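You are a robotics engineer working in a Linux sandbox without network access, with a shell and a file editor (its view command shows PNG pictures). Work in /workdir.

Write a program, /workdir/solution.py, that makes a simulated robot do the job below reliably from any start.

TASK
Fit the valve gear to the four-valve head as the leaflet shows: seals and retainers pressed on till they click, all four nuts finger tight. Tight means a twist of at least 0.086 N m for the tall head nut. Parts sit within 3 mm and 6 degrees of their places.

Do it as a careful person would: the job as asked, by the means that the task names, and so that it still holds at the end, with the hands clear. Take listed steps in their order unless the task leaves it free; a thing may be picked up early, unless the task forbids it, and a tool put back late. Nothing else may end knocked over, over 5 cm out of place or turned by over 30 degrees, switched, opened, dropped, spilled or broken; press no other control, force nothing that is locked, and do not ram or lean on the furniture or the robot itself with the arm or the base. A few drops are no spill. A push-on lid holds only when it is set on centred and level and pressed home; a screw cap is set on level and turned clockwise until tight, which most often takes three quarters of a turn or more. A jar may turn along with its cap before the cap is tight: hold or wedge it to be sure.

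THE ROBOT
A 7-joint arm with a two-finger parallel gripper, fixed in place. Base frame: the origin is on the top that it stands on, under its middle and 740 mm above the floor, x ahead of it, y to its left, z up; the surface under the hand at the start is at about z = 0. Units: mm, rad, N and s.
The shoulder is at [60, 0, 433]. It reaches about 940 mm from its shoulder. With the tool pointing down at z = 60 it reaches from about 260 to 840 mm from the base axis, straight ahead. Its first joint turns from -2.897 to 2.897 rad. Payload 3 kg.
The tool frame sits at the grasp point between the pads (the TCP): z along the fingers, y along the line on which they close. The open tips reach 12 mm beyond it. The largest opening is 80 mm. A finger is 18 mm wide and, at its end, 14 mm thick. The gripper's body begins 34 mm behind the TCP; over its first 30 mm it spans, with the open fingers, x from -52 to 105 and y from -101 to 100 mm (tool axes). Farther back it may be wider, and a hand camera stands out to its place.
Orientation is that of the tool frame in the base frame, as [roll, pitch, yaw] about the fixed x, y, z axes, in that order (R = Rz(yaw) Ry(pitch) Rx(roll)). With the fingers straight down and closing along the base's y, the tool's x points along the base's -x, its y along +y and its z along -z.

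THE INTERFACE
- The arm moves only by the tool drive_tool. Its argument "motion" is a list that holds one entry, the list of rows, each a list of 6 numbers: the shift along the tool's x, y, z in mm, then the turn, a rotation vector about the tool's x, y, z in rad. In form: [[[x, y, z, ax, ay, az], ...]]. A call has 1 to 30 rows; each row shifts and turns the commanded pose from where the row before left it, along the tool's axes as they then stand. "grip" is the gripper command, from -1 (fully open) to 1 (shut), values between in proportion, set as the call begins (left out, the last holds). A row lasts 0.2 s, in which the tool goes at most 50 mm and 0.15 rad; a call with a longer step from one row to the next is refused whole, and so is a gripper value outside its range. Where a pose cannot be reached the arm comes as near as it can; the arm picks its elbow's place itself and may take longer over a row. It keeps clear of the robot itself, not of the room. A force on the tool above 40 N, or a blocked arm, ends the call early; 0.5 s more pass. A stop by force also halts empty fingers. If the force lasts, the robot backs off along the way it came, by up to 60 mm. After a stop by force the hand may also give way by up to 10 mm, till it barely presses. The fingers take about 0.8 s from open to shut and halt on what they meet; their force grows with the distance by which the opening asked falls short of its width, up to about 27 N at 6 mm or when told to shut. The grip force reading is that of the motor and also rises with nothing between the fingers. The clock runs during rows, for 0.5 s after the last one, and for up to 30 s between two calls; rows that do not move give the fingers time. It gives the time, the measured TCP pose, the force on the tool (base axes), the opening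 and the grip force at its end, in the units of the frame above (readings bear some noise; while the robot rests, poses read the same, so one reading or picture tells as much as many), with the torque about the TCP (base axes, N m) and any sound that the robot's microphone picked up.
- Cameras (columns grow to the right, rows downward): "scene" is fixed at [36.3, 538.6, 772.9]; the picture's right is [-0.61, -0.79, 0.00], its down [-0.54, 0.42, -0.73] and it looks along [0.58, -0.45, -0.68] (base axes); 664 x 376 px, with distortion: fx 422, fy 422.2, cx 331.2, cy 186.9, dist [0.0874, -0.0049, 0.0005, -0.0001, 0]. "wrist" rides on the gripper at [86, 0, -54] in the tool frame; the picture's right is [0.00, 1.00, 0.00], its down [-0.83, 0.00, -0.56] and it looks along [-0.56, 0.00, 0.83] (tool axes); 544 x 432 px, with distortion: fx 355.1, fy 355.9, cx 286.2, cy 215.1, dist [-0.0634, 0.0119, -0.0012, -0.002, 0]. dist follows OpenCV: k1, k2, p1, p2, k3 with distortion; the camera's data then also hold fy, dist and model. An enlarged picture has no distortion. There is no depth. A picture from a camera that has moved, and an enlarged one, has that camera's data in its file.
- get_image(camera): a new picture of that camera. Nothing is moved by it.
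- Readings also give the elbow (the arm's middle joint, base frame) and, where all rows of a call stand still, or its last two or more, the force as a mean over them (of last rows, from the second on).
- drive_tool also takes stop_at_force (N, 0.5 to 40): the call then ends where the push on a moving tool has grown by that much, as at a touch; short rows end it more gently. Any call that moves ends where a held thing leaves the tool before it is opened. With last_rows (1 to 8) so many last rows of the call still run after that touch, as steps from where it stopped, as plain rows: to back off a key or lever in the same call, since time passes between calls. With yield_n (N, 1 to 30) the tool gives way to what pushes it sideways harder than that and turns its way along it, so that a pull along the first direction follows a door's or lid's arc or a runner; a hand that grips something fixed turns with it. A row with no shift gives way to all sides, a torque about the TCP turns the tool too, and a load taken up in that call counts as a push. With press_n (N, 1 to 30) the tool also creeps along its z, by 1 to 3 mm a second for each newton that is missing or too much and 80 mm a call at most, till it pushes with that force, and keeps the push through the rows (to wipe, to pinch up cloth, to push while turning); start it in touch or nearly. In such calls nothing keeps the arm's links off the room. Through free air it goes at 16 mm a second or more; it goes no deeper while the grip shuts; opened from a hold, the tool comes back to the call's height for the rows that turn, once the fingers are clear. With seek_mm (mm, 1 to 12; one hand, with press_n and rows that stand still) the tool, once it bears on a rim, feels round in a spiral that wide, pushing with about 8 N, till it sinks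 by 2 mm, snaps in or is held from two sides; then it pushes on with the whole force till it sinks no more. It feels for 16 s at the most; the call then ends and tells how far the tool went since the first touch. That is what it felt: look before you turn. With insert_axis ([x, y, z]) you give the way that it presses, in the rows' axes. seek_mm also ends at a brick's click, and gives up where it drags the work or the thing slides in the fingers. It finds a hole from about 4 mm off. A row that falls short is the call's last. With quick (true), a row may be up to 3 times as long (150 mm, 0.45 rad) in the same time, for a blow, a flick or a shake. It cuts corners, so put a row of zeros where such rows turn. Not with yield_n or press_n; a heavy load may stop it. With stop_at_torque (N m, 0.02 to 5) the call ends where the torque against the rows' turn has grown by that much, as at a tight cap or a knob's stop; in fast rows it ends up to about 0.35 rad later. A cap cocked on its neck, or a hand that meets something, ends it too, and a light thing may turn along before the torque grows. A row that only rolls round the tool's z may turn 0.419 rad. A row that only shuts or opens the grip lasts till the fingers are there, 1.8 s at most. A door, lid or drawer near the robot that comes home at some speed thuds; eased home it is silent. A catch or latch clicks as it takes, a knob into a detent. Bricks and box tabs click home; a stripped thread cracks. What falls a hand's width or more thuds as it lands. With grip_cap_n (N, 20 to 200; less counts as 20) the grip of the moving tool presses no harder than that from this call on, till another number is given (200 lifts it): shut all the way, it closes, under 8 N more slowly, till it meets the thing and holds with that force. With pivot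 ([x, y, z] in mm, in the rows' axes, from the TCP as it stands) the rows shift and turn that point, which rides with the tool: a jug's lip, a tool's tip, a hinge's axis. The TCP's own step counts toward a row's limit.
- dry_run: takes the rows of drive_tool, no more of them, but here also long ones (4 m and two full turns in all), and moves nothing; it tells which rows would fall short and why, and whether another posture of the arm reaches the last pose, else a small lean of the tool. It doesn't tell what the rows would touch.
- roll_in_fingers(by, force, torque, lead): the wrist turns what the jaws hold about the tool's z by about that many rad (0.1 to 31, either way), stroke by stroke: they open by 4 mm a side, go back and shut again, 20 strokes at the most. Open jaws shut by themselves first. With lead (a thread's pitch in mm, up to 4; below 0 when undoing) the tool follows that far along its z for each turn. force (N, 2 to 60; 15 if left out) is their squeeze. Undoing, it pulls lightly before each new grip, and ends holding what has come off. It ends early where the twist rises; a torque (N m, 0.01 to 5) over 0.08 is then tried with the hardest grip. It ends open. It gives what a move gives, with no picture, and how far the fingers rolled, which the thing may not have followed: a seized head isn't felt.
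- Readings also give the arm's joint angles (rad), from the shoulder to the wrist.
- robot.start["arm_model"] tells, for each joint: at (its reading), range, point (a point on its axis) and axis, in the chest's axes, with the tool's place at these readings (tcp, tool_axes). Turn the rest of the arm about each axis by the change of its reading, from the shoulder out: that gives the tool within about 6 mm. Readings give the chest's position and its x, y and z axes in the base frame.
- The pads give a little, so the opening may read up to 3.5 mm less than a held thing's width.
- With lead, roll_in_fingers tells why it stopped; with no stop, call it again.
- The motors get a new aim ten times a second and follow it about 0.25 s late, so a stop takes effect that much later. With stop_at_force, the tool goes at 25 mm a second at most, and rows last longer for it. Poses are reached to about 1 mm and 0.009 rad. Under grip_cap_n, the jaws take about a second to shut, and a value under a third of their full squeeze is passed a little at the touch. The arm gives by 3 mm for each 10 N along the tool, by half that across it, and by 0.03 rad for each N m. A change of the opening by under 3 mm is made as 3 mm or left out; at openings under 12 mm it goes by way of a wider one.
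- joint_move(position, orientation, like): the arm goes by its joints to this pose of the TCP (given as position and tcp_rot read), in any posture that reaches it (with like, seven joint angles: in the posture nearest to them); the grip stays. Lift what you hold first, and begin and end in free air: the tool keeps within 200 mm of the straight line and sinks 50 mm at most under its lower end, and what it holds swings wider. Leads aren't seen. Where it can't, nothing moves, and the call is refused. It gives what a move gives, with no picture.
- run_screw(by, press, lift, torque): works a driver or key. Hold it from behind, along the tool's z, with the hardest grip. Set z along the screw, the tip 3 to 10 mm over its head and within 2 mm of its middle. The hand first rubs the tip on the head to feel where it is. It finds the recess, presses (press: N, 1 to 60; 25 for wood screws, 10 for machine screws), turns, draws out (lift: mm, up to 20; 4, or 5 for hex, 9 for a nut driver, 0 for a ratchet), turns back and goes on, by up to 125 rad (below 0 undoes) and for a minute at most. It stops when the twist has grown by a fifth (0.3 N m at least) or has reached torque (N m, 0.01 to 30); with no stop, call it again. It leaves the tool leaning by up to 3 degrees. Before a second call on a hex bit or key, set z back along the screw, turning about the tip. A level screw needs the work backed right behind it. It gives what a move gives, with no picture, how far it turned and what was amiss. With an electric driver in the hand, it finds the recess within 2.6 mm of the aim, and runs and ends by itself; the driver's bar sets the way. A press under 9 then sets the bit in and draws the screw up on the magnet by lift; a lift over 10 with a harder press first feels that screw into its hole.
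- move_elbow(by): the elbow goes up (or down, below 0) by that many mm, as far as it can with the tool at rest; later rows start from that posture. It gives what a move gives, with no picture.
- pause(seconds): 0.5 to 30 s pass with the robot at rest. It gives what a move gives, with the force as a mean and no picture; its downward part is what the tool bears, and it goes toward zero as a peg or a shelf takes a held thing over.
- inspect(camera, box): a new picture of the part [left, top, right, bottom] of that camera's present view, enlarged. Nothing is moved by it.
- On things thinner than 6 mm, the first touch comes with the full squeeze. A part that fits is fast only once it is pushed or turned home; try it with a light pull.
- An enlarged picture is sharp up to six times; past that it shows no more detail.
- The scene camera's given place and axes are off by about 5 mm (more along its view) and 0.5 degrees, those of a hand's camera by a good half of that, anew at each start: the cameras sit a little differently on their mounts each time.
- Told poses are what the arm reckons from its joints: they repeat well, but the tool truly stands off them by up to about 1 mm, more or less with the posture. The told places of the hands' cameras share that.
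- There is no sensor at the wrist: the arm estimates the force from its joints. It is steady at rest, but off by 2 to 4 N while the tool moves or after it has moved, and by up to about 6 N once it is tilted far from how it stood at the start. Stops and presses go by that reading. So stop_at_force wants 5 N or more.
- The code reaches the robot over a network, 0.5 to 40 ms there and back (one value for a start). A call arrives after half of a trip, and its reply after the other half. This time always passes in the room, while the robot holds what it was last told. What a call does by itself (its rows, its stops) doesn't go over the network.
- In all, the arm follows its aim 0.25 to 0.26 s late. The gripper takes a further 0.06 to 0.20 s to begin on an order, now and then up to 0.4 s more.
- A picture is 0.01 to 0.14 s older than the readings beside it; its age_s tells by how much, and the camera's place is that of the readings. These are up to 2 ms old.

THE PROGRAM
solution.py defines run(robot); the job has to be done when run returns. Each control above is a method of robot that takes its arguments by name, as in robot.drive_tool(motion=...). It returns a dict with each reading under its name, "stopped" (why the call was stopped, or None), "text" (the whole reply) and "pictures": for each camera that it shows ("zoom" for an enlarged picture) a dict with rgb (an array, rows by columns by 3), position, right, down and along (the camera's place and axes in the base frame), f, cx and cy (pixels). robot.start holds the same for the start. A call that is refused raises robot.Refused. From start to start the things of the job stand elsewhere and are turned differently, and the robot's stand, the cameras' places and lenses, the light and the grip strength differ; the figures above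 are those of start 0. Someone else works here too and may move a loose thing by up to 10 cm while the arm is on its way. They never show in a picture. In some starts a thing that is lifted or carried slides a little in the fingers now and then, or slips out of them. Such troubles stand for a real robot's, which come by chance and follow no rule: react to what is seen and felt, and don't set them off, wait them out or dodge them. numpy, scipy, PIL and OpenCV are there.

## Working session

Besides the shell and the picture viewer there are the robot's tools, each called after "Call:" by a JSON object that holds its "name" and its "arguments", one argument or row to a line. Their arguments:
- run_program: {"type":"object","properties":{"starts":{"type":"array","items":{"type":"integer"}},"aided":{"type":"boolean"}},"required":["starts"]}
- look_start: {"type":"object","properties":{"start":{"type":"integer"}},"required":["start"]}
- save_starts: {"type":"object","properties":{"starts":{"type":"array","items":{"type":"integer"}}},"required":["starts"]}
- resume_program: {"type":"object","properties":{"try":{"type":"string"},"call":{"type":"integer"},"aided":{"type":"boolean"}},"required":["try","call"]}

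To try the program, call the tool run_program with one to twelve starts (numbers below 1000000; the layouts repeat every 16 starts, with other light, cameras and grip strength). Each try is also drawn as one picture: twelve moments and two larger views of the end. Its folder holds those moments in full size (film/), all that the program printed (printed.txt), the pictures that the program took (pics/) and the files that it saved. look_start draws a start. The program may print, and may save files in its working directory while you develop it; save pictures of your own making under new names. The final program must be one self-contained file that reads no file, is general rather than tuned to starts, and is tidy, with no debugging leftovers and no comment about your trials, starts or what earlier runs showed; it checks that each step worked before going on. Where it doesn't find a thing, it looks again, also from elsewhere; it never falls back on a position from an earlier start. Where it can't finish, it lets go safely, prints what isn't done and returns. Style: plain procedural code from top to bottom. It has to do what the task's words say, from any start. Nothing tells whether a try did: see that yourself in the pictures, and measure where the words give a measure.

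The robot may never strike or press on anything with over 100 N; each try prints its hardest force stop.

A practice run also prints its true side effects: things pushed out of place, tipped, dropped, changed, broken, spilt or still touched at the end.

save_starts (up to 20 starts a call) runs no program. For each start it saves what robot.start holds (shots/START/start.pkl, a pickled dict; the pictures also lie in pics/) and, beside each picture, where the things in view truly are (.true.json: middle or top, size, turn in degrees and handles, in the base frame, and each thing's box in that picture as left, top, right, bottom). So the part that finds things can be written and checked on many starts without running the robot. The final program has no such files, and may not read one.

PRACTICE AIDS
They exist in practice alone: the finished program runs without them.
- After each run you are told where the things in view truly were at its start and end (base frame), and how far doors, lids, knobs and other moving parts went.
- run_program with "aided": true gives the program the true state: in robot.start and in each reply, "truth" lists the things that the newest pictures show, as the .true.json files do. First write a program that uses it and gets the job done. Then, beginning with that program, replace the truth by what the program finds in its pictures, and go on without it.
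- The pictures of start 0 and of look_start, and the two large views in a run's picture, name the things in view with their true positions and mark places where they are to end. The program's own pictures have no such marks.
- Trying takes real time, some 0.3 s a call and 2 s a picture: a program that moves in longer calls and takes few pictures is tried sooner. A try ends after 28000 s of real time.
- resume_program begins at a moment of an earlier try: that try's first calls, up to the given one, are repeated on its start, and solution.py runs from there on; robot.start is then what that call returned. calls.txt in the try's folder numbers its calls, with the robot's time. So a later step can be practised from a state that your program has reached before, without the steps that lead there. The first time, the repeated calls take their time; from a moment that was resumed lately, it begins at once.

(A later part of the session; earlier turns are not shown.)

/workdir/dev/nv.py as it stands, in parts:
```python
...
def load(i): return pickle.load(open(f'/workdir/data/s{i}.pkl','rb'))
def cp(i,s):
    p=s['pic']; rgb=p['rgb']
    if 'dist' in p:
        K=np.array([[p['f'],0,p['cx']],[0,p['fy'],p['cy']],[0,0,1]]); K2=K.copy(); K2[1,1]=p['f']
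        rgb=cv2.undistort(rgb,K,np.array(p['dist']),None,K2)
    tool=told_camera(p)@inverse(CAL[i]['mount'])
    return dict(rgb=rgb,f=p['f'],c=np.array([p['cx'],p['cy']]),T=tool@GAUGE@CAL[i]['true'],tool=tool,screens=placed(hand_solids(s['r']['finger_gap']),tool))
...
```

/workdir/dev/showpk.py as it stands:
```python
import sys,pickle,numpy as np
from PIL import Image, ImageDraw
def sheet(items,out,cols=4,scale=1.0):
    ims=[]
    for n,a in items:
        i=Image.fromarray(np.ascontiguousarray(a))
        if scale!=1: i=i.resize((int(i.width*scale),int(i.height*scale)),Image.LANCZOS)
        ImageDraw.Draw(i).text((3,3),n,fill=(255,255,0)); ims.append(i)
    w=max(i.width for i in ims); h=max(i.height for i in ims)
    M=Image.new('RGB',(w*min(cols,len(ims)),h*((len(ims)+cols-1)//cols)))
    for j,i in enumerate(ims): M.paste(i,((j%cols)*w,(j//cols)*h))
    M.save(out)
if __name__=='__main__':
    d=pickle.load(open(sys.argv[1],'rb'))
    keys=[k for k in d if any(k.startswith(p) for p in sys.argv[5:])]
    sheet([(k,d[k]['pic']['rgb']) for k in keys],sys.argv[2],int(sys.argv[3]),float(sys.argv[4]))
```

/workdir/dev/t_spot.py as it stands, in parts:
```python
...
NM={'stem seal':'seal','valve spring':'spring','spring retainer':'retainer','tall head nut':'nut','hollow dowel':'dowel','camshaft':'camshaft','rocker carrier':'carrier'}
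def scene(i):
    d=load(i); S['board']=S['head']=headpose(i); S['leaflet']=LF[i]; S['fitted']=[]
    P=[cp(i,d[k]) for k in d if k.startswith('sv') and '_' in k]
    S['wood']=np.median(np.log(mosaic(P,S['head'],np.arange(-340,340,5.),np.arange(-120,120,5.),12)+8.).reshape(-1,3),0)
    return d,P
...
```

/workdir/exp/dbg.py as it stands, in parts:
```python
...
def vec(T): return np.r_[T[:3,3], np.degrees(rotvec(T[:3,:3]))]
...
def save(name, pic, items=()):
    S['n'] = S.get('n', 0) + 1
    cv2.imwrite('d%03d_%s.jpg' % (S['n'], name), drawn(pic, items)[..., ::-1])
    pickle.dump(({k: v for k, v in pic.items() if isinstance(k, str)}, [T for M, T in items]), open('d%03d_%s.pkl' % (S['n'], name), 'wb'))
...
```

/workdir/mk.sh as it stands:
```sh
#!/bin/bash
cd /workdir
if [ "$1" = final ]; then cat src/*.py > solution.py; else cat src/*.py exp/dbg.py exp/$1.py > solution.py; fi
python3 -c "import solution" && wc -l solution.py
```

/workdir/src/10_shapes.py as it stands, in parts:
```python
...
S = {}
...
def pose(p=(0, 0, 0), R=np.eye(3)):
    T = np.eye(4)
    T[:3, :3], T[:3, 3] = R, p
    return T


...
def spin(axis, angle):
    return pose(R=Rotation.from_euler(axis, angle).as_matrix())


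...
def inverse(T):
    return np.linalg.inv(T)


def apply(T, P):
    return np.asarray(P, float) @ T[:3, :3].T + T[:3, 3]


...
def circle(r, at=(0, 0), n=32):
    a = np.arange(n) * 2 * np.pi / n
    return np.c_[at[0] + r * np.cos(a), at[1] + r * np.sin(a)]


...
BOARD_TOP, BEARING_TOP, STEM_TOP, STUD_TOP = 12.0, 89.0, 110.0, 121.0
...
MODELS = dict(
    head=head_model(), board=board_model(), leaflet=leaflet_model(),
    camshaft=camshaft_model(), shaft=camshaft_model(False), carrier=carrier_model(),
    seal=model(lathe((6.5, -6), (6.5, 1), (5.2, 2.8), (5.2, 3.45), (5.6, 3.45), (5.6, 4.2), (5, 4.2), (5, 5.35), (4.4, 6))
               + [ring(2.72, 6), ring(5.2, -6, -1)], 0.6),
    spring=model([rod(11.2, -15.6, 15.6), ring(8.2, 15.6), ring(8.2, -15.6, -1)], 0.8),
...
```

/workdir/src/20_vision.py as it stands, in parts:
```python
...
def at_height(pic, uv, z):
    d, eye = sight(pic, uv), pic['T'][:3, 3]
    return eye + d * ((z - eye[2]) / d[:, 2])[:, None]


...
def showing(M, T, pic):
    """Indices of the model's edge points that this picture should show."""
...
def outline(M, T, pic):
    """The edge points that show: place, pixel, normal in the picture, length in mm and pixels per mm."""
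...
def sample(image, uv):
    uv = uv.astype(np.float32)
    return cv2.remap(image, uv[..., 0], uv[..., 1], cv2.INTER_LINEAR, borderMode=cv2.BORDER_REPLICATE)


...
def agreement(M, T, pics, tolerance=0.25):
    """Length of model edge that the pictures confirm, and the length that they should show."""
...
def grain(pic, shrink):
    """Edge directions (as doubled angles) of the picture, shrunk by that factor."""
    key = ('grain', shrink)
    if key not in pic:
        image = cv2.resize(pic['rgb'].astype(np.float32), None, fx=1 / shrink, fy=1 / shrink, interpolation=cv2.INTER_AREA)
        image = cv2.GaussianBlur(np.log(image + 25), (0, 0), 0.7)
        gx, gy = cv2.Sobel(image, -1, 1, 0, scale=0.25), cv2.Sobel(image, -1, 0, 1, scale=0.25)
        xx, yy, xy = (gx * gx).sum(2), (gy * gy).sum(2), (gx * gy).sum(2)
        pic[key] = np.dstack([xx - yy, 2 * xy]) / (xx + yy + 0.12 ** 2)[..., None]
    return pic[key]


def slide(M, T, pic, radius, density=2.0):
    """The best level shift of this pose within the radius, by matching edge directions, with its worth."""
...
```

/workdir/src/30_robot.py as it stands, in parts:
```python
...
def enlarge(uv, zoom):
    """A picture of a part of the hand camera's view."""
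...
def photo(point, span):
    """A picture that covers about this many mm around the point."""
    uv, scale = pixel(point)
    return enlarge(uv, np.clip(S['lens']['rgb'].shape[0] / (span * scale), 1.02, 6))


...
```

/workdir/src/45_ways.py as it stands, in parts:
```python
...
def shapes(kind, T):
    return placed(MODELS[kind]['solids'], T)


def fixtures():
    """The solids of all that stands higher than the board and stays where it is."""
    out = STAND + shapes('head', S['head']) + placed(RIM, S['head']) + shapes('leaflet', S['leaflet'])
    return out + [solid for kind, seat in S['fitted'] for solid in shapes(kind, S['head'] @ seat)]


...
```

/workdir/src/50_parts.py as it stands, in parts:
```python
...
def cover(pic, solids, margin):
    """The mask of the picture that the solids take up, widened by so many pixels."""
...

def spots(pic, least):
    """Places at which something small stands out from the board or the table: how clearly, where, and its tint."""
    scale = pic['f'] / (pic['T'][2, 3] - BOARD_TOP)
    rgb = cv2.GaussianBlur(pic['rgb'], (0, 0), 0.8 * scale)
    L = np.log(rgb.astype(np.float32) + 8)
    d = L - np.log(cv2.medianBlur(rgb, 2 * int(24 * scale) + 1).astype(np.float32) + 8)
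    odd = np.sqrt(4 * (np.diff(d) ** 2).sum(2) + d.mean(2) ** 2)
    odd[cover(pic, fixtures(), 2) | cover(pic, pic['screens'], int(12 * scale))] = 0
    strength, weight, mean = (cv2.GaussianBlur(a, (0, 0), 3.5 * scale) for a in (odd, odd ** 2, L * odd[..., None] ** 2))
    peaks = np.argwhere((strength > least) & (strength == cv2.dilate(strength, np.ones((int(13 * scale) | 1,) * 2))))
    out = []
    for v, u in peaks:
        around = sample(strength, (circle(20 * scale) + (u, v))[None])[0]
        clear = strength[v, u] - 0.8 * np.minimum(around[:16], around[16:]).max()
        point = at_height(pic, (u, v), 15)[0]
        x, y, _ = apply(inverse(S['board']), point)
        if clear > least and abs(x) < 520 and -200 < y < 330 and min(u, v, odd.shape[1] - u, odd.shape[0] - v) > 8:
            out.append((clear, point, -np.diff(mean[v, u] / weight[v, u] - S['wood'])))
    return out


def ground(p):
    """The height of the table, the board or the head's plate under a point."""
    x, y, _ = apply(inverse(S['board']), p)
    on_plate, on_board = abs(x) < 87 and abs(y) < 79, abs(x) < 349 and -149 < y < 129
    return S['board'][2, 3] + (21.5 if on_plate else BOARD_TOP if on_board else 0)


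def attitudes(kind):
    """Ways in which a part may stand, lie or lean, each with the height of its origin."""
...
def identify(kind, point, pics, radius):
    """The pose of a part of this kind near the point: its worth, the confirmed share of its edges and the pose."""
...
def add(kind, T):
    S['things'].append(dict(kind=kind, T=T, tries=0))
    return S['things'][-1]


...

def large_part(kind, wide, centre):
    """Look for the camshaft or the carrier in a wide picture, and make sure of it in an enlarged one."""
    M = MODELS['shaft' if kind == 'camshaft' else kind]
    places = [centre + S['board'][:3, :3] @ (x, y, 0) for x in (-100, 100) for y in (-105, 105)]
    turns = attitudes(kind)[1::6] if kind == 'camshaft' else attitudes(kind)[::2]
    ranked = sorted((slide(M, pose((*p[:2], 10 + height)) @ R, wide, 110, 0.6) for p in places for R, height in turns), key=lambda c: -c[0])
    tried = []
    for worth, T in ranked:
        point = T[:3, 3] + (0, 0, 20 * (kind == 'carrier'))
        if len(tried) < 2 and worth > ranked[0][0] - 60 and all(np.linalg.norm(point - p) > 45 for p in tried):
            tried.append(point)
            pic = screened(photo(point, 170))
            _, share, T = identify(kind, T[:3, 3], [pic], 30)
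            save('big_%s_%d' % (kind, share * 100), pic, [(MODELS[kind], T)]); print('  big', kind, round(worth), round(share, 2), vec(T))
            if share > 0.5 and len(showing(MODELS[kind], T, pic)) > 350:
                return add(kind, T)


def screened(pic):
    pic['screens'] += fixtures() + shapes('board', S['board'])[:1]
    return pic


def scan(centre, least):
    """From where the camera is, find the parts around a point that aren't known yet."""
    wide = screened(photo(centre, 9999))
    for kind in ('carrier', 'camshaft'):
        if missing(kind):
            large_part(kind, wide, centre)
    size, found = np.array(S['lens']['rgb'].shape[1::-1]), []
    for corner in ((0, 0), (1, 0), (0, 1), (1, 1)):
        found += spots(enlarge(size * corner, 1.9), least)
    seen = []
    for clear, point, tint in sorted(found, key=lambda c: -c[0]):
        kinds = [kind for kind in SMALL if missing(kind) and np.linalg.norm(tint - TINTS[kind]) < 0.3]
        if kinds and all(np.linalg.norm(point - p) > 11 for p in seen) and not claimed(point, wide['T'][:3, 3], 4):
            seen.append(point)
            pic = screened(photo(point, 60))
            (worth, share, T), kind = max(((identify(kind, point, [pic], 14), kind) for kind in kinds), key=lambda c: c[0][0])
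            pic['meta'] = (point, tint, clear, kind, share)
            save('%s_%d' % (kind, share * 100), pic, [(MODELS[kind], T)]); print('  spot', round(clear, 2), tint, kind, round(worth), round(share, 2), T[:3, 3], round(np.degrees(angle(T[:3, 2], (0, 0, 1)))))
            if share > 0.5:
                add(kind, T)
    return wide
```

Call:
{"name": "run_program", "arguments": {
  "starts": [0,10]
}}

```text
start 0: the program crashed; ended at 10 s after 12 calls; force stops 0; side effects: none; picture: runs/012_start0/film.png
truly, at the start (base frame, mm): valve spring middle [702.0, 180.0, 17.0], turned -33.0 degrees; valve spring middle [625.0, -116.0, 29.0], turned -119.0 degrees; valve spring middle [875.0, -5.0, 29.0], turned 36.0 degrees; valve spring middle [555.0, 153.0, 29.0], turned -93.0 degrees; camshaft middle [404.0, 48.0, 32.0], turned 172.0 degrees; hollow dowel middle [240.0, 52.0, 20.0], turned -64.0 degrees; hollow dowel middle [471.0, 123.0, 20.0], turned 87.0 degrees; rocker carrier middle [275.0, -40.0, 32.0], turned 180.0 degrees; stem seal middle [436.0, 132.0, 18.0], turned -91.0 degrees; spring retainer middle [783.0, -74.0, 18.0], turned 55.0 degrees; stem seal middle [567.0, -108.0, 18.0], turned 160.0 degrees; spring retainer middle [737.0, -110.0, 18.0], turned 154.0 degrees; stem seal middle [877.0, -96.0, 18.0], turned -39.0 degrees; spring retainer middle [507.0, -115.0, 18.0], turned 158.0 degrees; stem seal middle [832.0, -115.0, 18.0], turned -5.0 degrees; spring retainer middle [796.0, 48.0, 18.0], turned -61.0 degrees
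truly, at the end (base frame, mm): valve spring middle [702.0, 180.0, 17.0], turned -33.0 degrees; valve spring middle [625.0, -116.0, 29.0], turned -119.0 degrees; valve spring middle [875.0, -5.0, 29.0], turned 36.0 degrees; valve spring middle [555.0, 153.0, 29.0], turned -93.0 degrees; camshaft middle [404.0, 48.0, 32.0], turned 172.0 degrees; hollow dowel middle [240.0, 52.0, 20.0], turned -64.0 degrees; hollow dowel middle [471.0, 123.0, 20.0], turned 87.0 degrees; rocker carrier middle [275.0, -40.0, 32.0], turned 180.0 degrees; stem seal middle [436.0, 132.0, 18.0], turned -91.0 degrees; spring retainer middle [783.0, -74.0, 18.0], turned 55.0 degrees; stem seal middle [567.0, -108.0, 18.0], turned 160.0 degrees; spring retainer middle [737.0, -110.0, 18.0], turned 154.0 degrees; stem seal middle [877.0, -96.0, 18.0], turned -39.0 degrees; spring retainer middle [507.0, -115.0, 18.0], turned 158.0 degrees; stem seal middle [832.0, -115.0, 18.0], turned -5.0 degrees; spring retainer middle [796.0, 48.0, 18.0], turned -61.0 degrees
cal True
head [539.01  10.19   0.65   0.02   0.03 179.97]
leaflet [-43.9  204.3   -0.01   0.     0.    -6.63]
view True [ 0.28  0.27 -0.12  1.89 -0.3   1.48 -0.52] cpu 2.217730816
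  big carrier -76 0.66 [ 483.45 -234.36    0.54   -1.27    1.9   173.7 ]
  big carrier -98 0.63 [ 406.42 -227.27    0.4     2.53   10.61  172.56]
Traceback (most recent call last):
  File "solution.py", line 1004, in run
    pic = scan(centre, 0.22); save('wide', pic)
  File "solution.py", line 906, in scan
    large_part(kind, wide, centre)
    ~~~~~~~~~~^^^^^^^^^^^^^^^^^^^^
  File "solution.py", line 890, in large_part
    _, share, T = identify(kind, T[:3, 3], [pic], 30)
                  ~~~~~~~~^^^^^^^^^^^^^^^^^^^^^^^^^^^
  File "solution.py", line 857, in identify
    rolls.sort(key=lambda U: -agreement(MODELS[kind], U, pics, 0.5) @ np.array([1, -0.4]))
    ~~~~~~~~~~^^^^^^^^^^^^^^^^^^^^^^^^^^^^^^^^^^^^^^^^^^^^^^^^^^^^^^^^^^^^^^^^^^^^^^^^^^^^
  File "solution.py", line 857, in <lambda>
    rolls.sort(key=lambda U: -agreement(MODELS[kind], U, pics, 0.5) @ np.array([1, -0.4]))
                             ^^^^^^^^^^^^^^^^^^^^^^^^^^^^^^^^^^^^^^
TypeError: bad operand type for unary -: 'tuple'

start 10: the program crashed; ended at 9 s after 12 calls; force stops 0; side effects: none; picture: runs/012_start10/film.png
truly, at the start (base frame, mm): valve spring middle [467.0, -88.0, 29.0], turned -67.0 degrees; valve spring middle [254.0, 40.0, 29.0], turned 4.0 degrees; valve spring middle [196.0, -13.0, 11.0], turned 135.0 degrees; valve spring middle [448.0, 55.0, 29.0], turned 176.0 degrees; camshaft middle [764.0, 194.0, 24.0], turned 147.0 degrees; hollow dowel middle [634.0, 244.0, 20.0], turned -164.0 degrees; hollow dowel middle [636.0, 448.0, 20.0], turned 70.0 degrees; rocker carrier middle [696.0, 400.0, 32.0], turned 45.0 degrees; stem seal middle [617.0, 67.0, 18.0], turned 135.0 degrees; spring retainer middle [268.0, 111.0, 6.0], turned 136.0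 degrees; stem seal middle [327.0, 94.0, 18.0], turned -113.0 degrees; spring retainer middle [374.0, -176.0, 6.0], turned -145.0 degrees; stem seal middle [286.0, -34.0, 18.0], turned 153.0 degrees; spring retainer middle [583.0, -18.0, 6.0], turned 96.0 degrees; stem seal middle [388.0, -133.0, 18.0], turned -153.0 degrees; spring retainer middle [397.0, 197.0, 18.0], turned 122.0 degrees
truly, at the end (base frame, mm): valve spring middle [467.0, -88.0, 29.0], turned -67.0 degrees; valve spring middle [254.0, 40.0, 29.0], turned 4.0 degrees; valve spring middle [196.0, -13.0, 11.0], turned 135.0 degrees; valve spring middle [448.0, 55.0, 29.0], turned 176.0 degrees; camshaft middle [764.0, 194.0, 24.0], turned 147.0 degrees; hollow dowel middle [634.0, 244.0, 20.0], turned -164.0 degrees; hollow dowel middle [636.0, 448.0, 20.0], turned 70.0 degrees; rocker carrier middle [696.0, 400.0, 32.0], turned 45.0 degrees; stem seal middle [617.0, 67.0, 18.0], turned 135.0 degrees; spring retainer middle [268.0, 111.0, 6.0], turned 136.0 degrees; stem seal middle [327.0, 94.0, 18.0], turned -113.0 degrees; spring retainer middle [374.0, -176.0, 6.0], turned -145.0 degrees; stem seal middle [286.0, -34.0, 18.0], turned 153.0 degrees; spring retainer middle [583.0, -18.0, 6.0], turned 96.0 degrees; stem seal middle [388.0, -133.0, 18.0], turned -153.0 degrees; spring retainer middle [397.0, 197.0, 18.0], turned 122.0 degrees
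cal True
head [545.15 177.73   1.07  -0.05  -0.01  45.11]
leaflet [ 27.54 216.97   0.01   0.     0.   -11.15]
view True [0.12 0.23 0.03 1.96 0.47 1.36 0.73] cpu 2.2688875569999998
  big carrier -84 0.59 [466.99 455.93   1.07   0.92  -0.2   33.74]
  big carrier -99 0.29 [528.48 507.94   0.96   0.69   1.38  92.33]
Traceback (most recent call last):
  File "solution.py", line 1004, in run
    pic = scan(centre, 0.22); save('wide', pic)
  File "solution.py", line 906, in scan
    large_part(kind, wide, centre)
    ~~~~~~~~~~^^^^^^^^^^^^^^^^^^^^
  File "solution.py", line 890, in large_part
    _, share, T = identify(kind, T[:3, 3], [pic], 30)
                  ~~~~~~~~^^^^^^^^^^^^^^^^^^^^^^^^^^^
  File "solution.py", line 857, in identify
    rolls.sort(key=lambda U: -agreement(MODELS[kind], U, pics, 0.5) @ np.array([1, -0.4]))
    ~~~~~~~~~~^^^^^^^^^^^^^^^^^^^^^^^^^^^^^^^^^^^^^^^^^^^^^^^^^^^^^^^^^^^^^^^^^^^^^^^^^^^^
  File "solution.py", line 857, in <lambda>
    rolls.sort(key=lambda U: -agreement(MODELS[kind], U, pics, 0.5) @ np.array([1, -0.4]))
                             ^^^^^^^^^^^^^^^^^^^^^^^^^^^^^^^^^^^^^^
TypeError: bad operand type for unary -: 'tuple'
```

```bash
cd /workdir && python3 - <<'E'
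s=open('src/50_parts.py').read()
s=s.replace("key=lambda U: -agreement(MODELS[kind], U, pics, 0.5) @ np.array([1, -0.4]))","key=lambda U: np.dot(agreement(MODELS[kind], U, pics, 0.5), (-1, 0.4)))")
open('src/50_parts.py','w').write(s)
E
cat > dev/t_large.py <<'E'
from t_spot import *
DEN=float(sys.argv[1])
for i in range(16):
    d,P=scene(i); o=[]; t0=time.time()
    for kind in('carrier','camshaft'):
        tr=[t for t in d['truth'] if NM[t['name']]==kind][0]; x=apply(inverse(S['board']),tr['centre'])[0]
        W=[cp(i,d[k]) for k in('sv0','sv1','sv2')]; wide=min(W,key=lambda w:np.linalg.norm(w['T'][:2,3]-tr['centre'][:2]))
        centre=at_height(wide,wide['c'],12)[0]
        rgb=wide['rgb'].copy(); m=cover(wide,fixtures()+wide['screens'],2); wide['screens']=[]
        M = MODELS['shaft' if kind == 'camshaft' else kind]
        for k in (1.0,1.5,2.0): 
            g=grain(wide,k); g[cv2.resize(m.astype(np.uint8),g.shape[1::-1],interpolation=cv2.INTER_NEAREST)>0]=0
        places = [centre + S['board'][:3, :3] @ (x, y, 0) for x in (-100, 100) for y in (-105, 105)]
        turns = attitudes(kind)[1::3] if kind == 'camshaft' else attitudes(kind)
        R_=[]
        for p in places:
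            for R,h in turns:
                G=pose((*p[:2],10+h))@R; w,T=slide(M,G,wide,110,DEN); L=outline(M,G,wide)[3].sum(); R_.append(((w+.25*L)/L,T))
        R_.sort(key=lambda c:-c[0]); dist=np.array([np.linalg.norm(T[:2,3]-tr['centre'][:2]) for _,T in R_]); w=np.array([w for w,_ in R_])
        o.append('%s x%4.0f true %.2f false %.2f'%(kind,x,w[dist<30].max(initial=0),w[dist>60].max(initial=0)))
    print(i,*o,round(time.time()-t0,1))
E
cd dev; python3 t_large.py 0.8 & python3 t_large.py 0.5 > /tmp/o2; wait; cat /tmp/o2
```

```text
0 carrier x 265 true 0.60 false 0.19 camshaft x 136 true 0.36 false 0.31 2.7
1 carrier x 265 true 0.60 false 0.20 camshaft x 176 true 0.25 false 0.29 2.5
2 carrier x 354 true 0.40 false 0.12 camshaft x 183 true 0.44 false 0.22 2.6
3 carrier x 265 true 0.53 false 0.20 camshaft x 150 true 0.33 false 0.27 2.6
4 carrier x 265 true 0.62 false 0.19 camshaft x 147 true 0.20 false 0.31 2.6
5 carrier x 236 true 0.62 false 0.19 camshaft x 369 true 0.21 false 0.30 2.6
6 carrier x 239 true 0.42 false 0.17 camshaft x 368 true 0.22 false 0.27 2.5
7 carrier x 265 true 0.60 false 0.20 camshaft x 319 true 0.25 false 0.30 2.4
8 carrier x 265 true 0.60 false 0.19 camshaft x 150 true 0.34 false 0.28 2.7
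9 carrier x 228 true 0.58 false 0.21 camshaft x 357 true 0.21 false 0.29 2.7
10 carrier x 265 true 0.38 false 0.14 camshaft x 167 true 0.24 false 0.21 2.5
11 carrier x 257 true 0.51 false 0.11 camshaft x 164 true 0.26 false 0.28 2.4
12 carrier x 265 true 0.53 false 0.21 camshaft x 371 true 0.17 false 0.28 2.3
13 carrier x 368 true 0.30 false 0.11 camshaft x  30 true 0.35 false 0.14 2.3
14 carrier x 231 true 0.41 false 0.14 camshaft x 150 true 0.32 false 0.23 2.4
15 carrier x 265 true 0.58 false 0.19 camshaft x 165 true 0.19 false 0.29 2.4
0 carrier x 265 true 0.63 false 0.18 camshaft x 136 true 0.31 false 0.32 2.0
1 carrier x 265 true 0.61 false 0.19 camshaft x 176 true 0.26 false 0.32 1.9
2 carrier x 354 true 0.41 false 0.12 camshaft x 183 true 0.33 false 0.26 1.9
3 carrier x 265 true 0.51 false 0.19 camshaft x 150 true 0.13 false 0.31 2.0
4 carrier x 265 true 0.62 false 0.19 camshaft x 147 true 0.17 false 0.31 2.0
5 carrier x 236 true 0.60 false 0.19 camshaft x 369 true 0.21 false 0.31 1.9
6 carrier x 239 true 0.45 false 0.15 camshaft x 368 true 0.24 false 0.29 1.9
7 carrier x 265 true 0.60 false 0.20 camshaft x 319 true 0.21 false 0.31 2.0
8 carrier x 265 true 0.61 false 0.18 camshaft x 150 true 0.14 false 0.31 2.0
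9 carrier x 228 true 0.58 false 0.21 camshaft x 357 true 0.20 false 0.33 1.9
10 carrier x 265 true 0.37 false 0.14 camshaft x 167 true 0.29 false 0.24 2.0
11 carrier x 257 true 0.52 false 0.13 camshaft x 164 true 0.23 false 0.28 2.0
12 carrier x 265 true 0.52 false 0.21 camshaft x 371 true 0.17 false 0.31 2.0
13 carrier x 368 true 0.29 false 0.13 camshaft x  30 true 0.29 false 0.16 1.8
14 carrier x 231 true 0.46 false 0.11 camshaft x 150 true 0.24 false 0.26 1.8
15 carrier x 265 true 0.58 false 0.18 camshaft x 165 true 0.22 false 0.31 1.9
```

```bash
cd /workdir && python3 - <<'E'
s=open('src/50_parts.py').read()
a=s.index('def spots('); b=s.index('def ground(')
s=s[:a]+'''def spots(pic, size, least):
    """Places at which something of about this radius stands out from the ground: how clearly, where, and its tint."""
    scale = pic['f'] / (pic['T'][2, 3] - BOARD_TOP)
    rgb = cv2.GaussianBlur(pic['rgb'], (0, 0), 0.8 * scale)
    L = np.log(rgb.astype(np.float32) + 8)
    d = L - np.log(cv2.medianBlur(rgb, 2 * int((14 + 1.5 * size) * scale) + 1).astype(np.float32) + 8)
    odd = np.sqrt(4 * (np.diff(d) ** 2).sum(2) + d.mean(2) ** 2)
    odd[cover(pic, fixtures(), 2) | cover(pic, pic['screens'], int(12 * scale))] = 0
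    strength, weight, mean = (cv2.GaussianBlur(a, (0, 0), size * scale / 2) for a in (odd, odd ** 2, L * odd[..., None] ** 2))
    peaks = np.argwhere((strength > least) & (strength == cv2.dilate(strength, np.ones((int(2 * size * scale) | 1,) * 2))))
    out = []
    for v, u in peaks:
        around = sample(strength, (circle(3 * size * scale) + (u, v))[None])[0]
        clear = strength[v, u] - 0.8 * np.minimum(around[:16], around[16:]).max()
        point = at_height(pic, (u, v), BOARD_TOP + size / 2)[0]
        x, y, _ = apply(inverse(S['board']), point)
        if clear > least and abs(x) < 520 and -200 < y < 330 and min(u, v, odd.shape[1] - u, odd.shape[0] - v) > 8:
            out.append((clear, point, -np.diff(mean[v, u] / weight[v, u] - S['wood'])))
    return out


'''+s[b:]
open('src/50_parts.py','w').write(s)
E
cat > dev/t_large.py <<'E'
from t_spot import *
for i in range(16):
    d,P=scene(i); o=[]; t0=time.time()
    for kind in('carrier','camshaft'):
        tr=[t for t in d['truth'] if NM[t['name']]==kind][0]; x=apply(inverse(S['board']),tr['centre'])[0]
        W=[cp(i,d[k]) for k in('sv0','sv1','sv2')]; wide=min(W,key=lambda w:np.linalg.norm(w['T'][:2,3]-tr['centre'][:2]))
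        sp=sorted(spots(wide,26,.1),key=lambda c:-c[0]); other=[t for t in d['truth'] if NM[t['name']] in('carrier','camshaft') and t is not tr][0]
        o.append(kind+' '+' '.join('[%.2f d%d %.2f %.2f]'%(c,np.linalg.norm(p[:2]-tr['centre'][:2]),*t) if np.linalg.norm(p[:2]-tr['centre'][:2])<60 else '%.2f'%c for c,p,t in sp if np.linalg.norm(p[:2]-other['centre'][:2])>60 and np.linalg.norm(t-(-.1,-.15))<.25))
    print(i,*o)
E
cd dev; python3 t_large.py
```

```text
0 carrier [0.65 d35 -0.20 -0.29] [0.51 d33 -0.19 -0.28] 0.22 0.22 0.16 0.14 camshaft [0.40 d29 -0.04 -0.13] [0.27 d38 -0.05 -0.17] 0.22 0.22 0.16 0.14
1 carrier [0.54 d29 -0.15 -0.25] 0.31 0.24 0.20 0.13 0.11 0.11 camshaft [0.31 d27 -0.10 -0.19] 0.31 0.24 [0.20 d41 -0.04 -0.14] 0.20 0.13 0.11 0.11
2 carrier [0.33 d22 -0.13 -0.23] 0.31 0.29 0.25 0.22 0.11 0.10 camshaft [0.42 d28 -0.07 -0.17] 0.31 0.29 0.25 0.22 0.11 0.10
3 carrier [0.55 d33 -0.11 -0.18] [0.49 d34 -0.12 -0.18] 0.25 0.24 0.23 0.12 camshaft [0.33 d34 -0.05 -0.15] [0.33 d33 -0.07 -0.16] 0.25 0.24 0.23 0.12
4 carrier [0.67 d33 -0.19 -0.27] [0.60 d35 -0.19 -0.27] 0.24 0.24 0.19 0.17 0.15 0.13 0.13 0.10 camshaft [0.30 d40 -0.09 -0.20] 0.24 0.24 [0.22 d31 -0.08 -0.18] 0.19 0.17 0.15 0.13 0.13 0.10
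5 carrier [0.59 d3 -0.17 -0.25] 0.28 0.22 0.18 camshaft [0.33 d27 -0.06 -0.16] 0.28 0.22 0.18
6 carrier [0.56 d36 -0.14 -0.25] 0.29 0.25 0.24 0.24 0.23 0.15 camshaft 0.29 [0.28 d37 -0.06 -0.19] [0.27 d31 -0.10 -0.23] 0.25 0.24 0.24 0.23 0.15
7 carrier [0.56 d29 -0.11 -0.20] [0.49 d34 -0.12 -0.21] 0.24 0.20 0.18 0.14 0.14 0.10 camshaft [0.28 d29 -0.05 -0.16] 0.24 0.20 0.18 0.14 0.14 0.10
8 carrier [0.68 d33 -0.17 -0.26] [0.60 d33 -0.17 -0.26] 0.30 0.29 0.12 0.11 camshaft [0.39 d32 -0.08 -0.18] [0.37 d3 -0.13 -0.24] [0.34 d32 -0.09 -0.20] 0.30 0.29 0.12 0.11
9 carrier [0.46 d38 -0.14 -0.24] [0.44 d32 -0.13 -0.24] 0.28 0.24 0.18 0.16 camshaft [0.35 d37 -0.07 -0.19] 0.28 0.24 0.18 0.16
10 carrier [0.40 d8 -0.12 -0.23] 0.23 0.19 0.18 0.17 0.16 0.13 camshaft [0.33 d32 -0.08 -0.18] [0.27 d29 -0.09 -0.20] 0.23 0.19 0.18 0.17 0.16 0.13
11 carrier [0.55 d31 -0.11 -0.22] [0.35 d27 -0.12 -0.22] 0.23 0.20 0.19 0.10 camshaft [0.43 d27 -0.08 -0.18] 0.23 0.20 0.19 0.10
12 carrier [0.58 d34 -0.14 -0.22] 0.27 0.22 0.21 0.17 0.15 camshaft 0.27 0.22 0.21 [0.19 d33 -0.08 -0.20] 0.17 0.15
13 carrier [0.39 d11 -0.12 -0.25] 0.21 0.20 0.17 0.16 0.13 camshaft 0.30 [0.30 d10 -0.10 -0.20] 0.20
14 carrier [0.55 d34 -0.15 -0.26] 0.28 0.23 0.23 0.21 0.20 0.12 camshaft [0.45 d33 -0.07 -0.18] [0.42 d4 -0.15 -0.24] 0.28 0.23 0.23 0.21 0.20 0.12
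15 carrier [0.56 d29 -0.10 -0.19] [0.52 d34 -0.12 -0.22] 0.30 0.21 0.20 0.19 0.15 camshaft [0.36 d30 -0.07 -0.19] 0.30 0.21 0.20 0.19 0.15
```

```bash
cd /workdir && cat > dev/t_large.py <<'E'
from t_spot import *
for i in range(int(sys.argv[1]),16,2):
    d,P=scene(i); o=[]; t0=time.time(); kind='camshaft'; M=MODELS['shaft']
    tr=[t for t in d['truth'] if NM[t['name']]==kind][0]; car=[t for t in d['truth'] if NM[t['name']]=='carrier'][0]
    key=min(('sv0','sv1','sv2'),key=lambda k:np.linalg.norm(d[k]['pic']['position'][:2]-np.array(tr['centre'][:2])))
    for mode in ('wide','tiles'):
        R_=[];t0=time.time()
        for wide in [cp(i,d[key])] if mode=='wide' else [cp(i,d[key+'_%d'%k]) for k in range(4)]:
            m=cover(wide,fixtures()+wide['screens']+shapes('carrier',pose(np.add(car['centre'],(0,0,-20)))@spin('z',np.radians(car['yaw']))),3); wide['screens']=[]
            g=grain(wide,1.0); g[m]=0
            h,w=m.shape
            places=at_height(wide,[(w*a,h*b) for a in(.3,.7) for b in (.28,.72)] if mode=='wide' else [(w/2,h/2)],25)
            for p in places:
                for R,h in attitudes(kind)[1::3]:
                    G=pose(p)@R; w,T=slide(M,G,wide,*((130,.8) if mode=='wide' else (160,1.5))); L=outline(M,G,wide)[3].sum(); R_.append(((w+.25*L)/L,T))
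        dist=np.array([np.linalg.norm(T[:2,3]-tr['centre'][:2]) for _,T in R_]); w=np.array([w for w,_ in R_])
        o.append('%s true %.2f false %.2f %.1fs'%(mode,w[dist<30].max(initial=0),w[dist>60].max(initial=0),time.time()-t0))
    print(i,*o)
E
cd dev; python3 t_large.py 0 & python3 t_large.py 1 > /tmp/o2; wait; cat /tmp/o2
```

```text
0 wide true 0.34 false 0.13 1.5s tiles true 0.31 false 0.12 3.9s
2 wide true 0.39 false 0.16 1.6s tiles true 0.34 false 0.12 4.0s
4 wide true 0.21 false 0.16 1.7s tiles true 0.20 false 0.15 4.1s
6 wide true 0.22 false 0.12 1.6s tiles true 0.21 false 0.15 3.9s
8 wide true 0.28 false 0.14 1.5s tiles true 0.26 false 0.14 3.9s
10 wide true 0.22 false 0.12 1.7s tiles true 0.14 false 0.11 4.1s
12 wide true 0.16 false 0.18 1.7s tiles true 0.17 false 0.21 4.0s
14 wide true 0.28 false 0.14 1.6s tiles true 0.29 false 0.17 4.0s
1 wide true 0.29 false 0.18 1.5s tiles true 0.18 false 0.13 4.1s
3 wide true 0.30 false 0.18 1.7s tiles true 0.27 false 0.14 3.9s
5 wide true 0.25 false 0.15 1.7s tiles true 0.26 false 0.14 4.2s
7 wide true 0.25 false 0.13 1.6s tiles true 0.22 false 0.12 4.0s
9 wide true 0.22 false 0.17 1.6s tiles true 0.23 false 0.16 3.7s
11 wide true 0.30 false 0.14 1.5s tiles true 0.30 false 0.12 3.9s
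13 wide true 0.33 false 0.14 1.6s tiles true 0.31 false 0.11 4.0s
15 wide true 0.19 false 0.15 1.6s tiles true 0.17 false 0.17 3.9s
```

```bash
cd /workdir && python3 - <<'E'
s=open('src/50_parts.py').read()
a=s.index('def large_part('); b=s.index('def screened(')
s=s[:a]+'''def large_part(kind, wide, guesses):
    """Look for the camshaft or the carrier in a wide picture, and make sure of it in an enlarged one."""
    M = MODELS['shaft' if kind == 'camshaft' else kind]
    known = [solid for thing in S['things'] for solid in shapes(thing['kind'], thing['T'])]
    bare = dict(rgb=wide['rgb'], f=wide['f'], c=wide['c'], T=wide['T'], screens=[], blank=cover(wide, fixtures() + known + wide['screens'], 3))
    h, w = wide['rgb'].shape[:2]
    places = at_height(wide, [(w * a, h * b) for a in (0.3, 0.7) for b in (0.28, 0.72)], 10)
    turns = attitudes(kind)[1::3] if kind == 'camshaft' else attitudes(kind)
    ranked = sorted((slide(M, pose(p + (0, 0, height)) @ R, bare, 130, 0.8) for p in places for R, height in turns), key=lambda c: -c[0])
    tried = []
    for worth, T in ranked[:60]:
        point = T[:3, 3] + (0, 0, 20 * (kind == 'carrier'))
        if len(tried) == guesses or not on_table(point) or any(np.linalg.norm(point - p) < 45 for p in tried):
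            continue
        if worth > (-0.11 if kind == 'camshaft' else -0.03) * outline(M, T, bare)[3].sum():
            tried.append(point)
            pic = screened(photo(point, 170))
            _, share, T = identify(kind, T[:3, 3], [pic], 25)
            save('big_%s_%d' % (kind, share * 100), pic, [(MODELS[kind], T)]); print('  big', kind, round(worth), round(share, 2), vec(T))
            if share > 0.45 and len(showing(MODELS[kind], T, pic)) > 350:
                return add(kind, T)


def on_table(point):
    x, y, _ = apply(inverse(S['board']), point)
    return abs(x) < 520 and -200 < y < 330


'''+s[b:]
s=s.replace("large_part(kind, wide, centre)","large_part(kind, wide, 3)").replace("spots(enlarge(size * corner, 1.9), least)","spots(enlarge(size * corner, 1.9), 7, least)")
s=s.replace("""        x, y, _ = apply(inverse(S['board']), point)
        if clear > least and abs(x) < 520 and -200 < y < 330 and min""","        if clear > least and on_table(point) and min")
open('src/50_parts.py','w').write(s)
s=open('src/20_vision.py').read()
s=s.replace("""        pic[key] = np.dstack([xx - yy, 2 * xy]) / (xx + yy + 0.12 ** 2)[..., None]
""","""        pic[key] = np.dstack([xx - yy, 2 * xy]) / (xx + yy + 0.12 ** 2)[..., None]
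        if 'blank' in pic:
            pic[key][cv2.resize(pic['blank'].astype(np.uint8), xx.shape[::-1]) > 0] = 0
""")
open('src/20_vision.py','w').write(s)
E
./mk.sh e4
```

```text
1016 solution.py
```

Call:
{"name": "run_program", "arguments": {
  "starts": [0,10]
}}

```text
start 0: the program ran to its end; ended at 56 s after 48 calls; force stops 0; side effects: none; picture: runs/013_start0/film.png
truly, at the start (base frame, mm): valve spring middle [702.0, 180.0, 17.0], turned -33.0 degrees; valve spring middle [625.0, -116.0, 29.0], turned -119.0 degrees; valve spring middle [875.0, -5.0, 29.0], turned 36.0 degrees; valve spring middle [555.0, 153.0, 29.0], turned -93.0 degrees; camshaft middle [404.0, 48.0, 32.0], turned 172.0 degrees; hollow dowel middle [240.0, 52.0, 20.0], turned -64.0 degrees; hollow dowel middle [471.0, 123.0, 20.0], turned 87.0 degrees; rocker carrier middle [275.0, -40.0, 32.0], turned 180.0 degrees; stem seal middle [436.0, 132.0, 18.0], turned -91.0 degrees; spring retainer middle [783.0, -74.0, 18.0], turned 55.0 degrees; stem seal middle [567.0, -108.0, 18.0], turned 160.0 degrees; spring retainer middle [737.0, -110.0, 18.0], turned 154.0 degrees; stem seal middle [877.0, -96.0, 18.0], turned -39.0 degrees; spring retainer middle [507.0, -115.0, 18.0], turned 158.0 degrees; stem seal middle [832.0, -115.0, 18.0], turned -5.0 degrees; spring retainer middle [796.0, 48.0, 18.0], turned -61.0 degrees
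truly, at the end (base frame, mm): valve spring middle [702.0, 180.0, 17.0], turned -33.0 degrees; valve spring middle [625.0, -116.0, 29.0], turned -119.0 degrees; valve spring middle [875.0, -5.0, 29.0], turned 36.0 degrees; valve spring middle [555.0, 153.0, 29.0], turned -93.0 degrees; camshaft middle [404.0, 48.0, 32.0], turned 172.0 degrees; hollow dowel middle [240.0, 52.0, 20.0], turned -64.0 degrees; hollow dowel middle [471.0, 123.0, 20.0], turned 87.0 degrees; rocker carrier middle [275.0, -40.0, 32.0], turned 180.0 degrees; stem seal middle [436.0, 132.0, 18.0], turned -91.0 degrees; spring retainer middle [783.0, -74.0, 18.0], turned 55.0 degrees; stem seal middle [567.0, -108.0, 18.0], turned 160.0 degrees; spring retainer middle [737.0, -110.0, 18.0], turned 154.0 degrees; stem seal middle [877.0, -96.0, 18.0], turned -39.0 degrees; spring retainer middle [507.0, -115.0, 18.0], turned 158.0 degrees; stem seal middle [832.0, -115.0, 18.0], turned -5.0 degrees; spring retainer middle [796.0, 48.0, 18.0], turned -61.0 degrees
cal True
head [538.88  10.11   0.64   0.03   0.04 179.98]
leaflet [-43.88 204.38  -0.02  -0.    -0.    -6.63]
view True [ 0.29  0.27 -0.12  1.89 -0.3   1.48 -0.52] cpu 3.140650851
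  spot 1.18 [-0.72  0.1 ] seal 92 0.85 [435.12 132.71  18.64] 0
  spot 1.09 [-0.7   0.07] seal 91 0.83 [874.19 -94.68  18.64] 0
  spot 1.08 [-0.29 -0.53] spring 34 0.64 [ 626.68 -119.11   17.66] 7
  spot 1.06 [0.1  0.59] retainer 87 0.86 [793.89  48.55  18.64] 0
  spot 1.02 [-0.59  0.07] seal 93 0.85 [ 565.89 -106.76   18.64] 0
  spot 1.0 [-0.69  0.09] seal 89 0.83 [ 829.44 -113.61   18.64] 0
  spot 0.94 [-0.13 -0.27] nut 50 0.75 [344.22 -70.01  19.14] 90
  spot 0.94 [-0.11 -0.26] nut 51 0.73 [200.98  80.89  19.14] 90
  spot 0.86 [0.04 0.46] retainer 90 0.87 [ 735.08 -108.69   18.64] 0
  spot 0.84 [-0.11 -0.22] nut 64 0.83 [336.09 154.77  19.14] 90
  spot 0.83 [0.07 0.51] retainer 85 0.84 [780.86 -72.8   18.64] 0
  spot 0.79 [-0.32 -0.53] spring 38 0.6 [699.96 179.77  17.64] 0
  spot 0.78 [-0.32 -0.53] spring 34 0.65 [555.05 158.69  17.66] 5
  spot 0.68 [-0.14 -0.25] spring 30 0.56 [247.63  12.33  24.14] 90
  spot 0.67 [-0.18 -0.28] dowel 20 0.57 [385.55   3.61  18.64] 90
  spot 0.65 [-0.06 -0.23] dowel 18 0.55 [402.81  90.86  18.63] 87
  spot 0.58 [-0.16 -0.23] nut -15 0.29 [589.97 138.07  19.14] 91
  spot 0.55 [-0.05 -0.03] nut -18 0.24 [241.46  51.87  20.4 ] 152
  spot 0.54 [-0.04 -0.19] nut 14 0.5 [410.18  88.67  19.15] 84
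  spot 0.24 [0.05 0.05] retainer -26 0.26 [403.66 -69.98  22.63] 72
view True [ 0.17 -0.37 -0.18  2.62 -0.05  1.47  0.04] cpu 32.728806678
  spot 0.67 [0.   0.35] retainer 97 0.91 [ 506.23 -113.66   18.64] 0
view True [-0.07  0.73 -0.19  1.24  0.71  1.4   1.14] cpu 37.625377414
missing {'camshaft': 1, 'carrier': 1} cpu 41.253821252

start 10: the program ran to its end; ended at 62 s after 56 calls; force stops 0; side effects: none; picture: runs/013_start10/film.png
truly, at the start (base frame, mm): valve spring middle [467.0, -88.0, 29.0], turned -67.0 degrees; valve spring middle [254.0, 40.0, 29.0], turned 4.0 degrees; valve spring middle [196.0, -13.0, 11.0], turned 135.0 degrees; valve spring middle [448.0, 55.0, 29.0], turned 176.0 degrees; camshaft middle [764.0, 194.0, 24.0], turned 147.0 degrees; hollow dowel middle [634.0, 244.0, 20.0], turned -164.0 degrees; hollow dowel middle [636.0, 448.0, 20.0], turned 70.0 degrees; rocker carrier middle [696.0, 400.0, 32.0], turned 45.0 degrees; stem seal middle [617.0, 67.0, 18.0], turned 135.0 degrees; spring retainer middle [268.0, 111.0, 6.0], turned 136.0 degrees; stem seal middle [327.0, 94.0, 18.0], turned -113.0 degrees; spring retainer middle [374.0, -176.0, 6.0], turned -145.0 degrees; stem seal middle [286.0, -34.0, 18.0], turned 153.0 degrees; spring retainer middle [583.0, -18.0, 6.0], turned 96.0 degrees; stem seal middle [388.0, -133.0, 18.0], turned -153.0 degrees; spring retainer middle [397.0, 197.0, 18.0], turned 122.0 degrees
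truly, at the end (base frame, mm): valve spring middle [467.0, -88.0, 29.0], turned -67.0 degrees; valve spring middle [254.0, 40.0, 29.0], turned 4.0 degrees; valve spring middle [196.0, -13.0, 11.0], turned 135.0 degrees; valve spring middle [448.0, 55.0, 29.0], turned 176.0 degrees; camshaft middle [764.0, 194.0, 24.0], turned 147.0 degrees; hollow dowel middle [634.0, 244.0, 20.0], turned -164.0 degrees; hollow dowel middle [636.0, 448.0, 20.0], turned 70.0 degrees; rocker carrier middle [696.0, 400.0, 32.0], turned 45.0 degrees; stem seal middle [617.0, 67.0, 18.0], turned 135.0 degrees; spring retainer middle [268.0, 111.0, 6.0], turned 136.0 degrees; stem seal middle [327.0, 94.0, 18.0], turned -113.0 degrees; spring retainer middle [374.0, -176.0, 6.0], turned -145.0 degrees; stem seal middle [286.0, -34.0, 18.0], turned 153.0 degrees; spring retainer middle [583.0, -18.0, 6.0], turned 96.0 degrees; stem seal middle [388.0, -133.0, 18.0], turned -153.0 degrees; spring retainer middle [397.0, 197.0, 18.0], turned 122.0 degrees
cal True
head [544.95 177.93   1.01  -0.05  -0.01  45.1 ]
leaflet [ 27.24 216.81   0.01   0.     0.   -11.15]
view True [0.11 0.23 0.04 1.96 0.47 1.36 0.73] cpu 3.137380552
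  big camshaft -38 0.65 [762.53 199.83  25.69 -10.86 116.52  15.39]
  spot 1.55 [-0.28 -0.51] spring 47 0.66 [448.78  55.68  30.02] 1
  spot 1.37 [-0.76  0.13] seal 90 0.83 [329.18  95.25  19.01] 0
  spot 1.24 [-0.73  0.1 ] seal 86 0.8 [287.96 -32.13  19.01] 0
  spot 1.2 [0.05 0.43] retainer 85 0.85 [583.59 -16.53   7.01] 0
  spot 1.07 [-0.62  0.07] seal 79 0.81 [ 389.44 -130.61   19.01] 0
  spot 0.96 [0.1  0.54] retainer 70 0.87 [ 376.23 -173.42    7.01] 0
  spot 0.94 [-0.29 -0.51] spring 52 0.65 [256.61  41.83  30.01] 0
  spot 0.87 [-0.18 -0.33] nut 74 0.9 [673.75 145.73  19.51] 90
  spot 0.85 [0.05 0.5 ] retainer 92 0.88 [270.08 112.06   7.01] 0
  spot 0.81 [-0.72  0.06] seal 69 0.76 [618.03  68.74  19.01] 0
  spot 0.63 [-0.14 -0.26] dowel 6 0.45 [689.93 460.28  19.02] 80
  spot 0.62 [-0.15 -0.28] spring 25 0.54 [752.   383.14  24.51] 90
  spot 0.61 [0.04 0.46] retainer 82 0.84 [397.9  198.2   19.01] 0
  spot 0.59 [-0.16 -0.23] spring 24 0.55 [597.09  60.59  26.1 ] 70
  spot 0.48 [-0.12 -0.28] nut 2 0.41 [694.24 433.51  19.52] 95
  spot 0.48 [-0.22 -0.37] nut 53 0.78 [599.96 442.27   7.51] 90
  spot 0.47 [-0.03 -0.09] nut 9 0.46 [709.82 374.27  19.51] 90
  spot 0.47 [-0.14 -0.27] dowel 3 0.43 [646.27 411.07  19.01] 81
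  spot 0.45 [-0.12 -0.27] dowel -8 0.31 [734.19 420.02  19.57] 56
  spot 0.45 [-0.14 -0.26] dowel 17 0.53 [707.84 349.6   19.01] 90
  spot 0.43 [-0.06 -0.07] dowel 41 0.72 [634.79 245.18  21.01] 0
  spot 0.36 [-0.27 -0.48] nut 3 0.44 [207.31  -8.24   8.04] 124
  spot 0.33 [-0.17 -0.26] nut 73 0.9 [673.73 145.65  19.51] 90
  spot 0.33 [-0.   -0.05] nut -4 0.37 [658.42 424.71  19.51] 85
  spot 0.22 [-0.08 -0.09] nut -6 0.33 [644.9  457.36   8.03] 123
view True [0.3  0.54 0.07 1.58 0.67 0.92 1.54] cpu 41.624273704
  spot 0.87 [-0.14 -0.25] nut -4 0.37 [667.52 409.14  19.51] 90
  spot 0.75 [-0.13 -0.26] nut -13 0.28 [681.9  449.45  21.01] 177
  spot 0.72 [-0.18 -0.33] nut 63 0.84 [792.25 410.66  19.51] 90
view True [-0.06 -0.27 -0.17  2.53  0.27  1.39  0.45] cpu 45.977403681
missing {'carrier': 1} cpu 47.563811846
```

```bash
cd /workdir/dev && cat > /tmp/l.py <<'E'
import sys; sys.path.insert(0,'/workdir/dev')
from nv import *
L=pickle.load(open('/workdir/data/parts.pkl','rb'))
sp=[s for s in L if 'valve' in s[2]['name']]
sel=[s for s in sp if s[2]['tilt']>10][:4]+[s for s in sp if s[2]['tilt']<10][3:40:9][:4]
sheet([('%d %s %d'%(s[0],s[1],s[2]['tilt']),s[3]['rgb']) for s in sel],'/tmp/m.png',4,.65); print(sel[0][3]['rgb'].shape)
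E
python3 /tmp/l.py
```

```text
(435, 544, 3)
```

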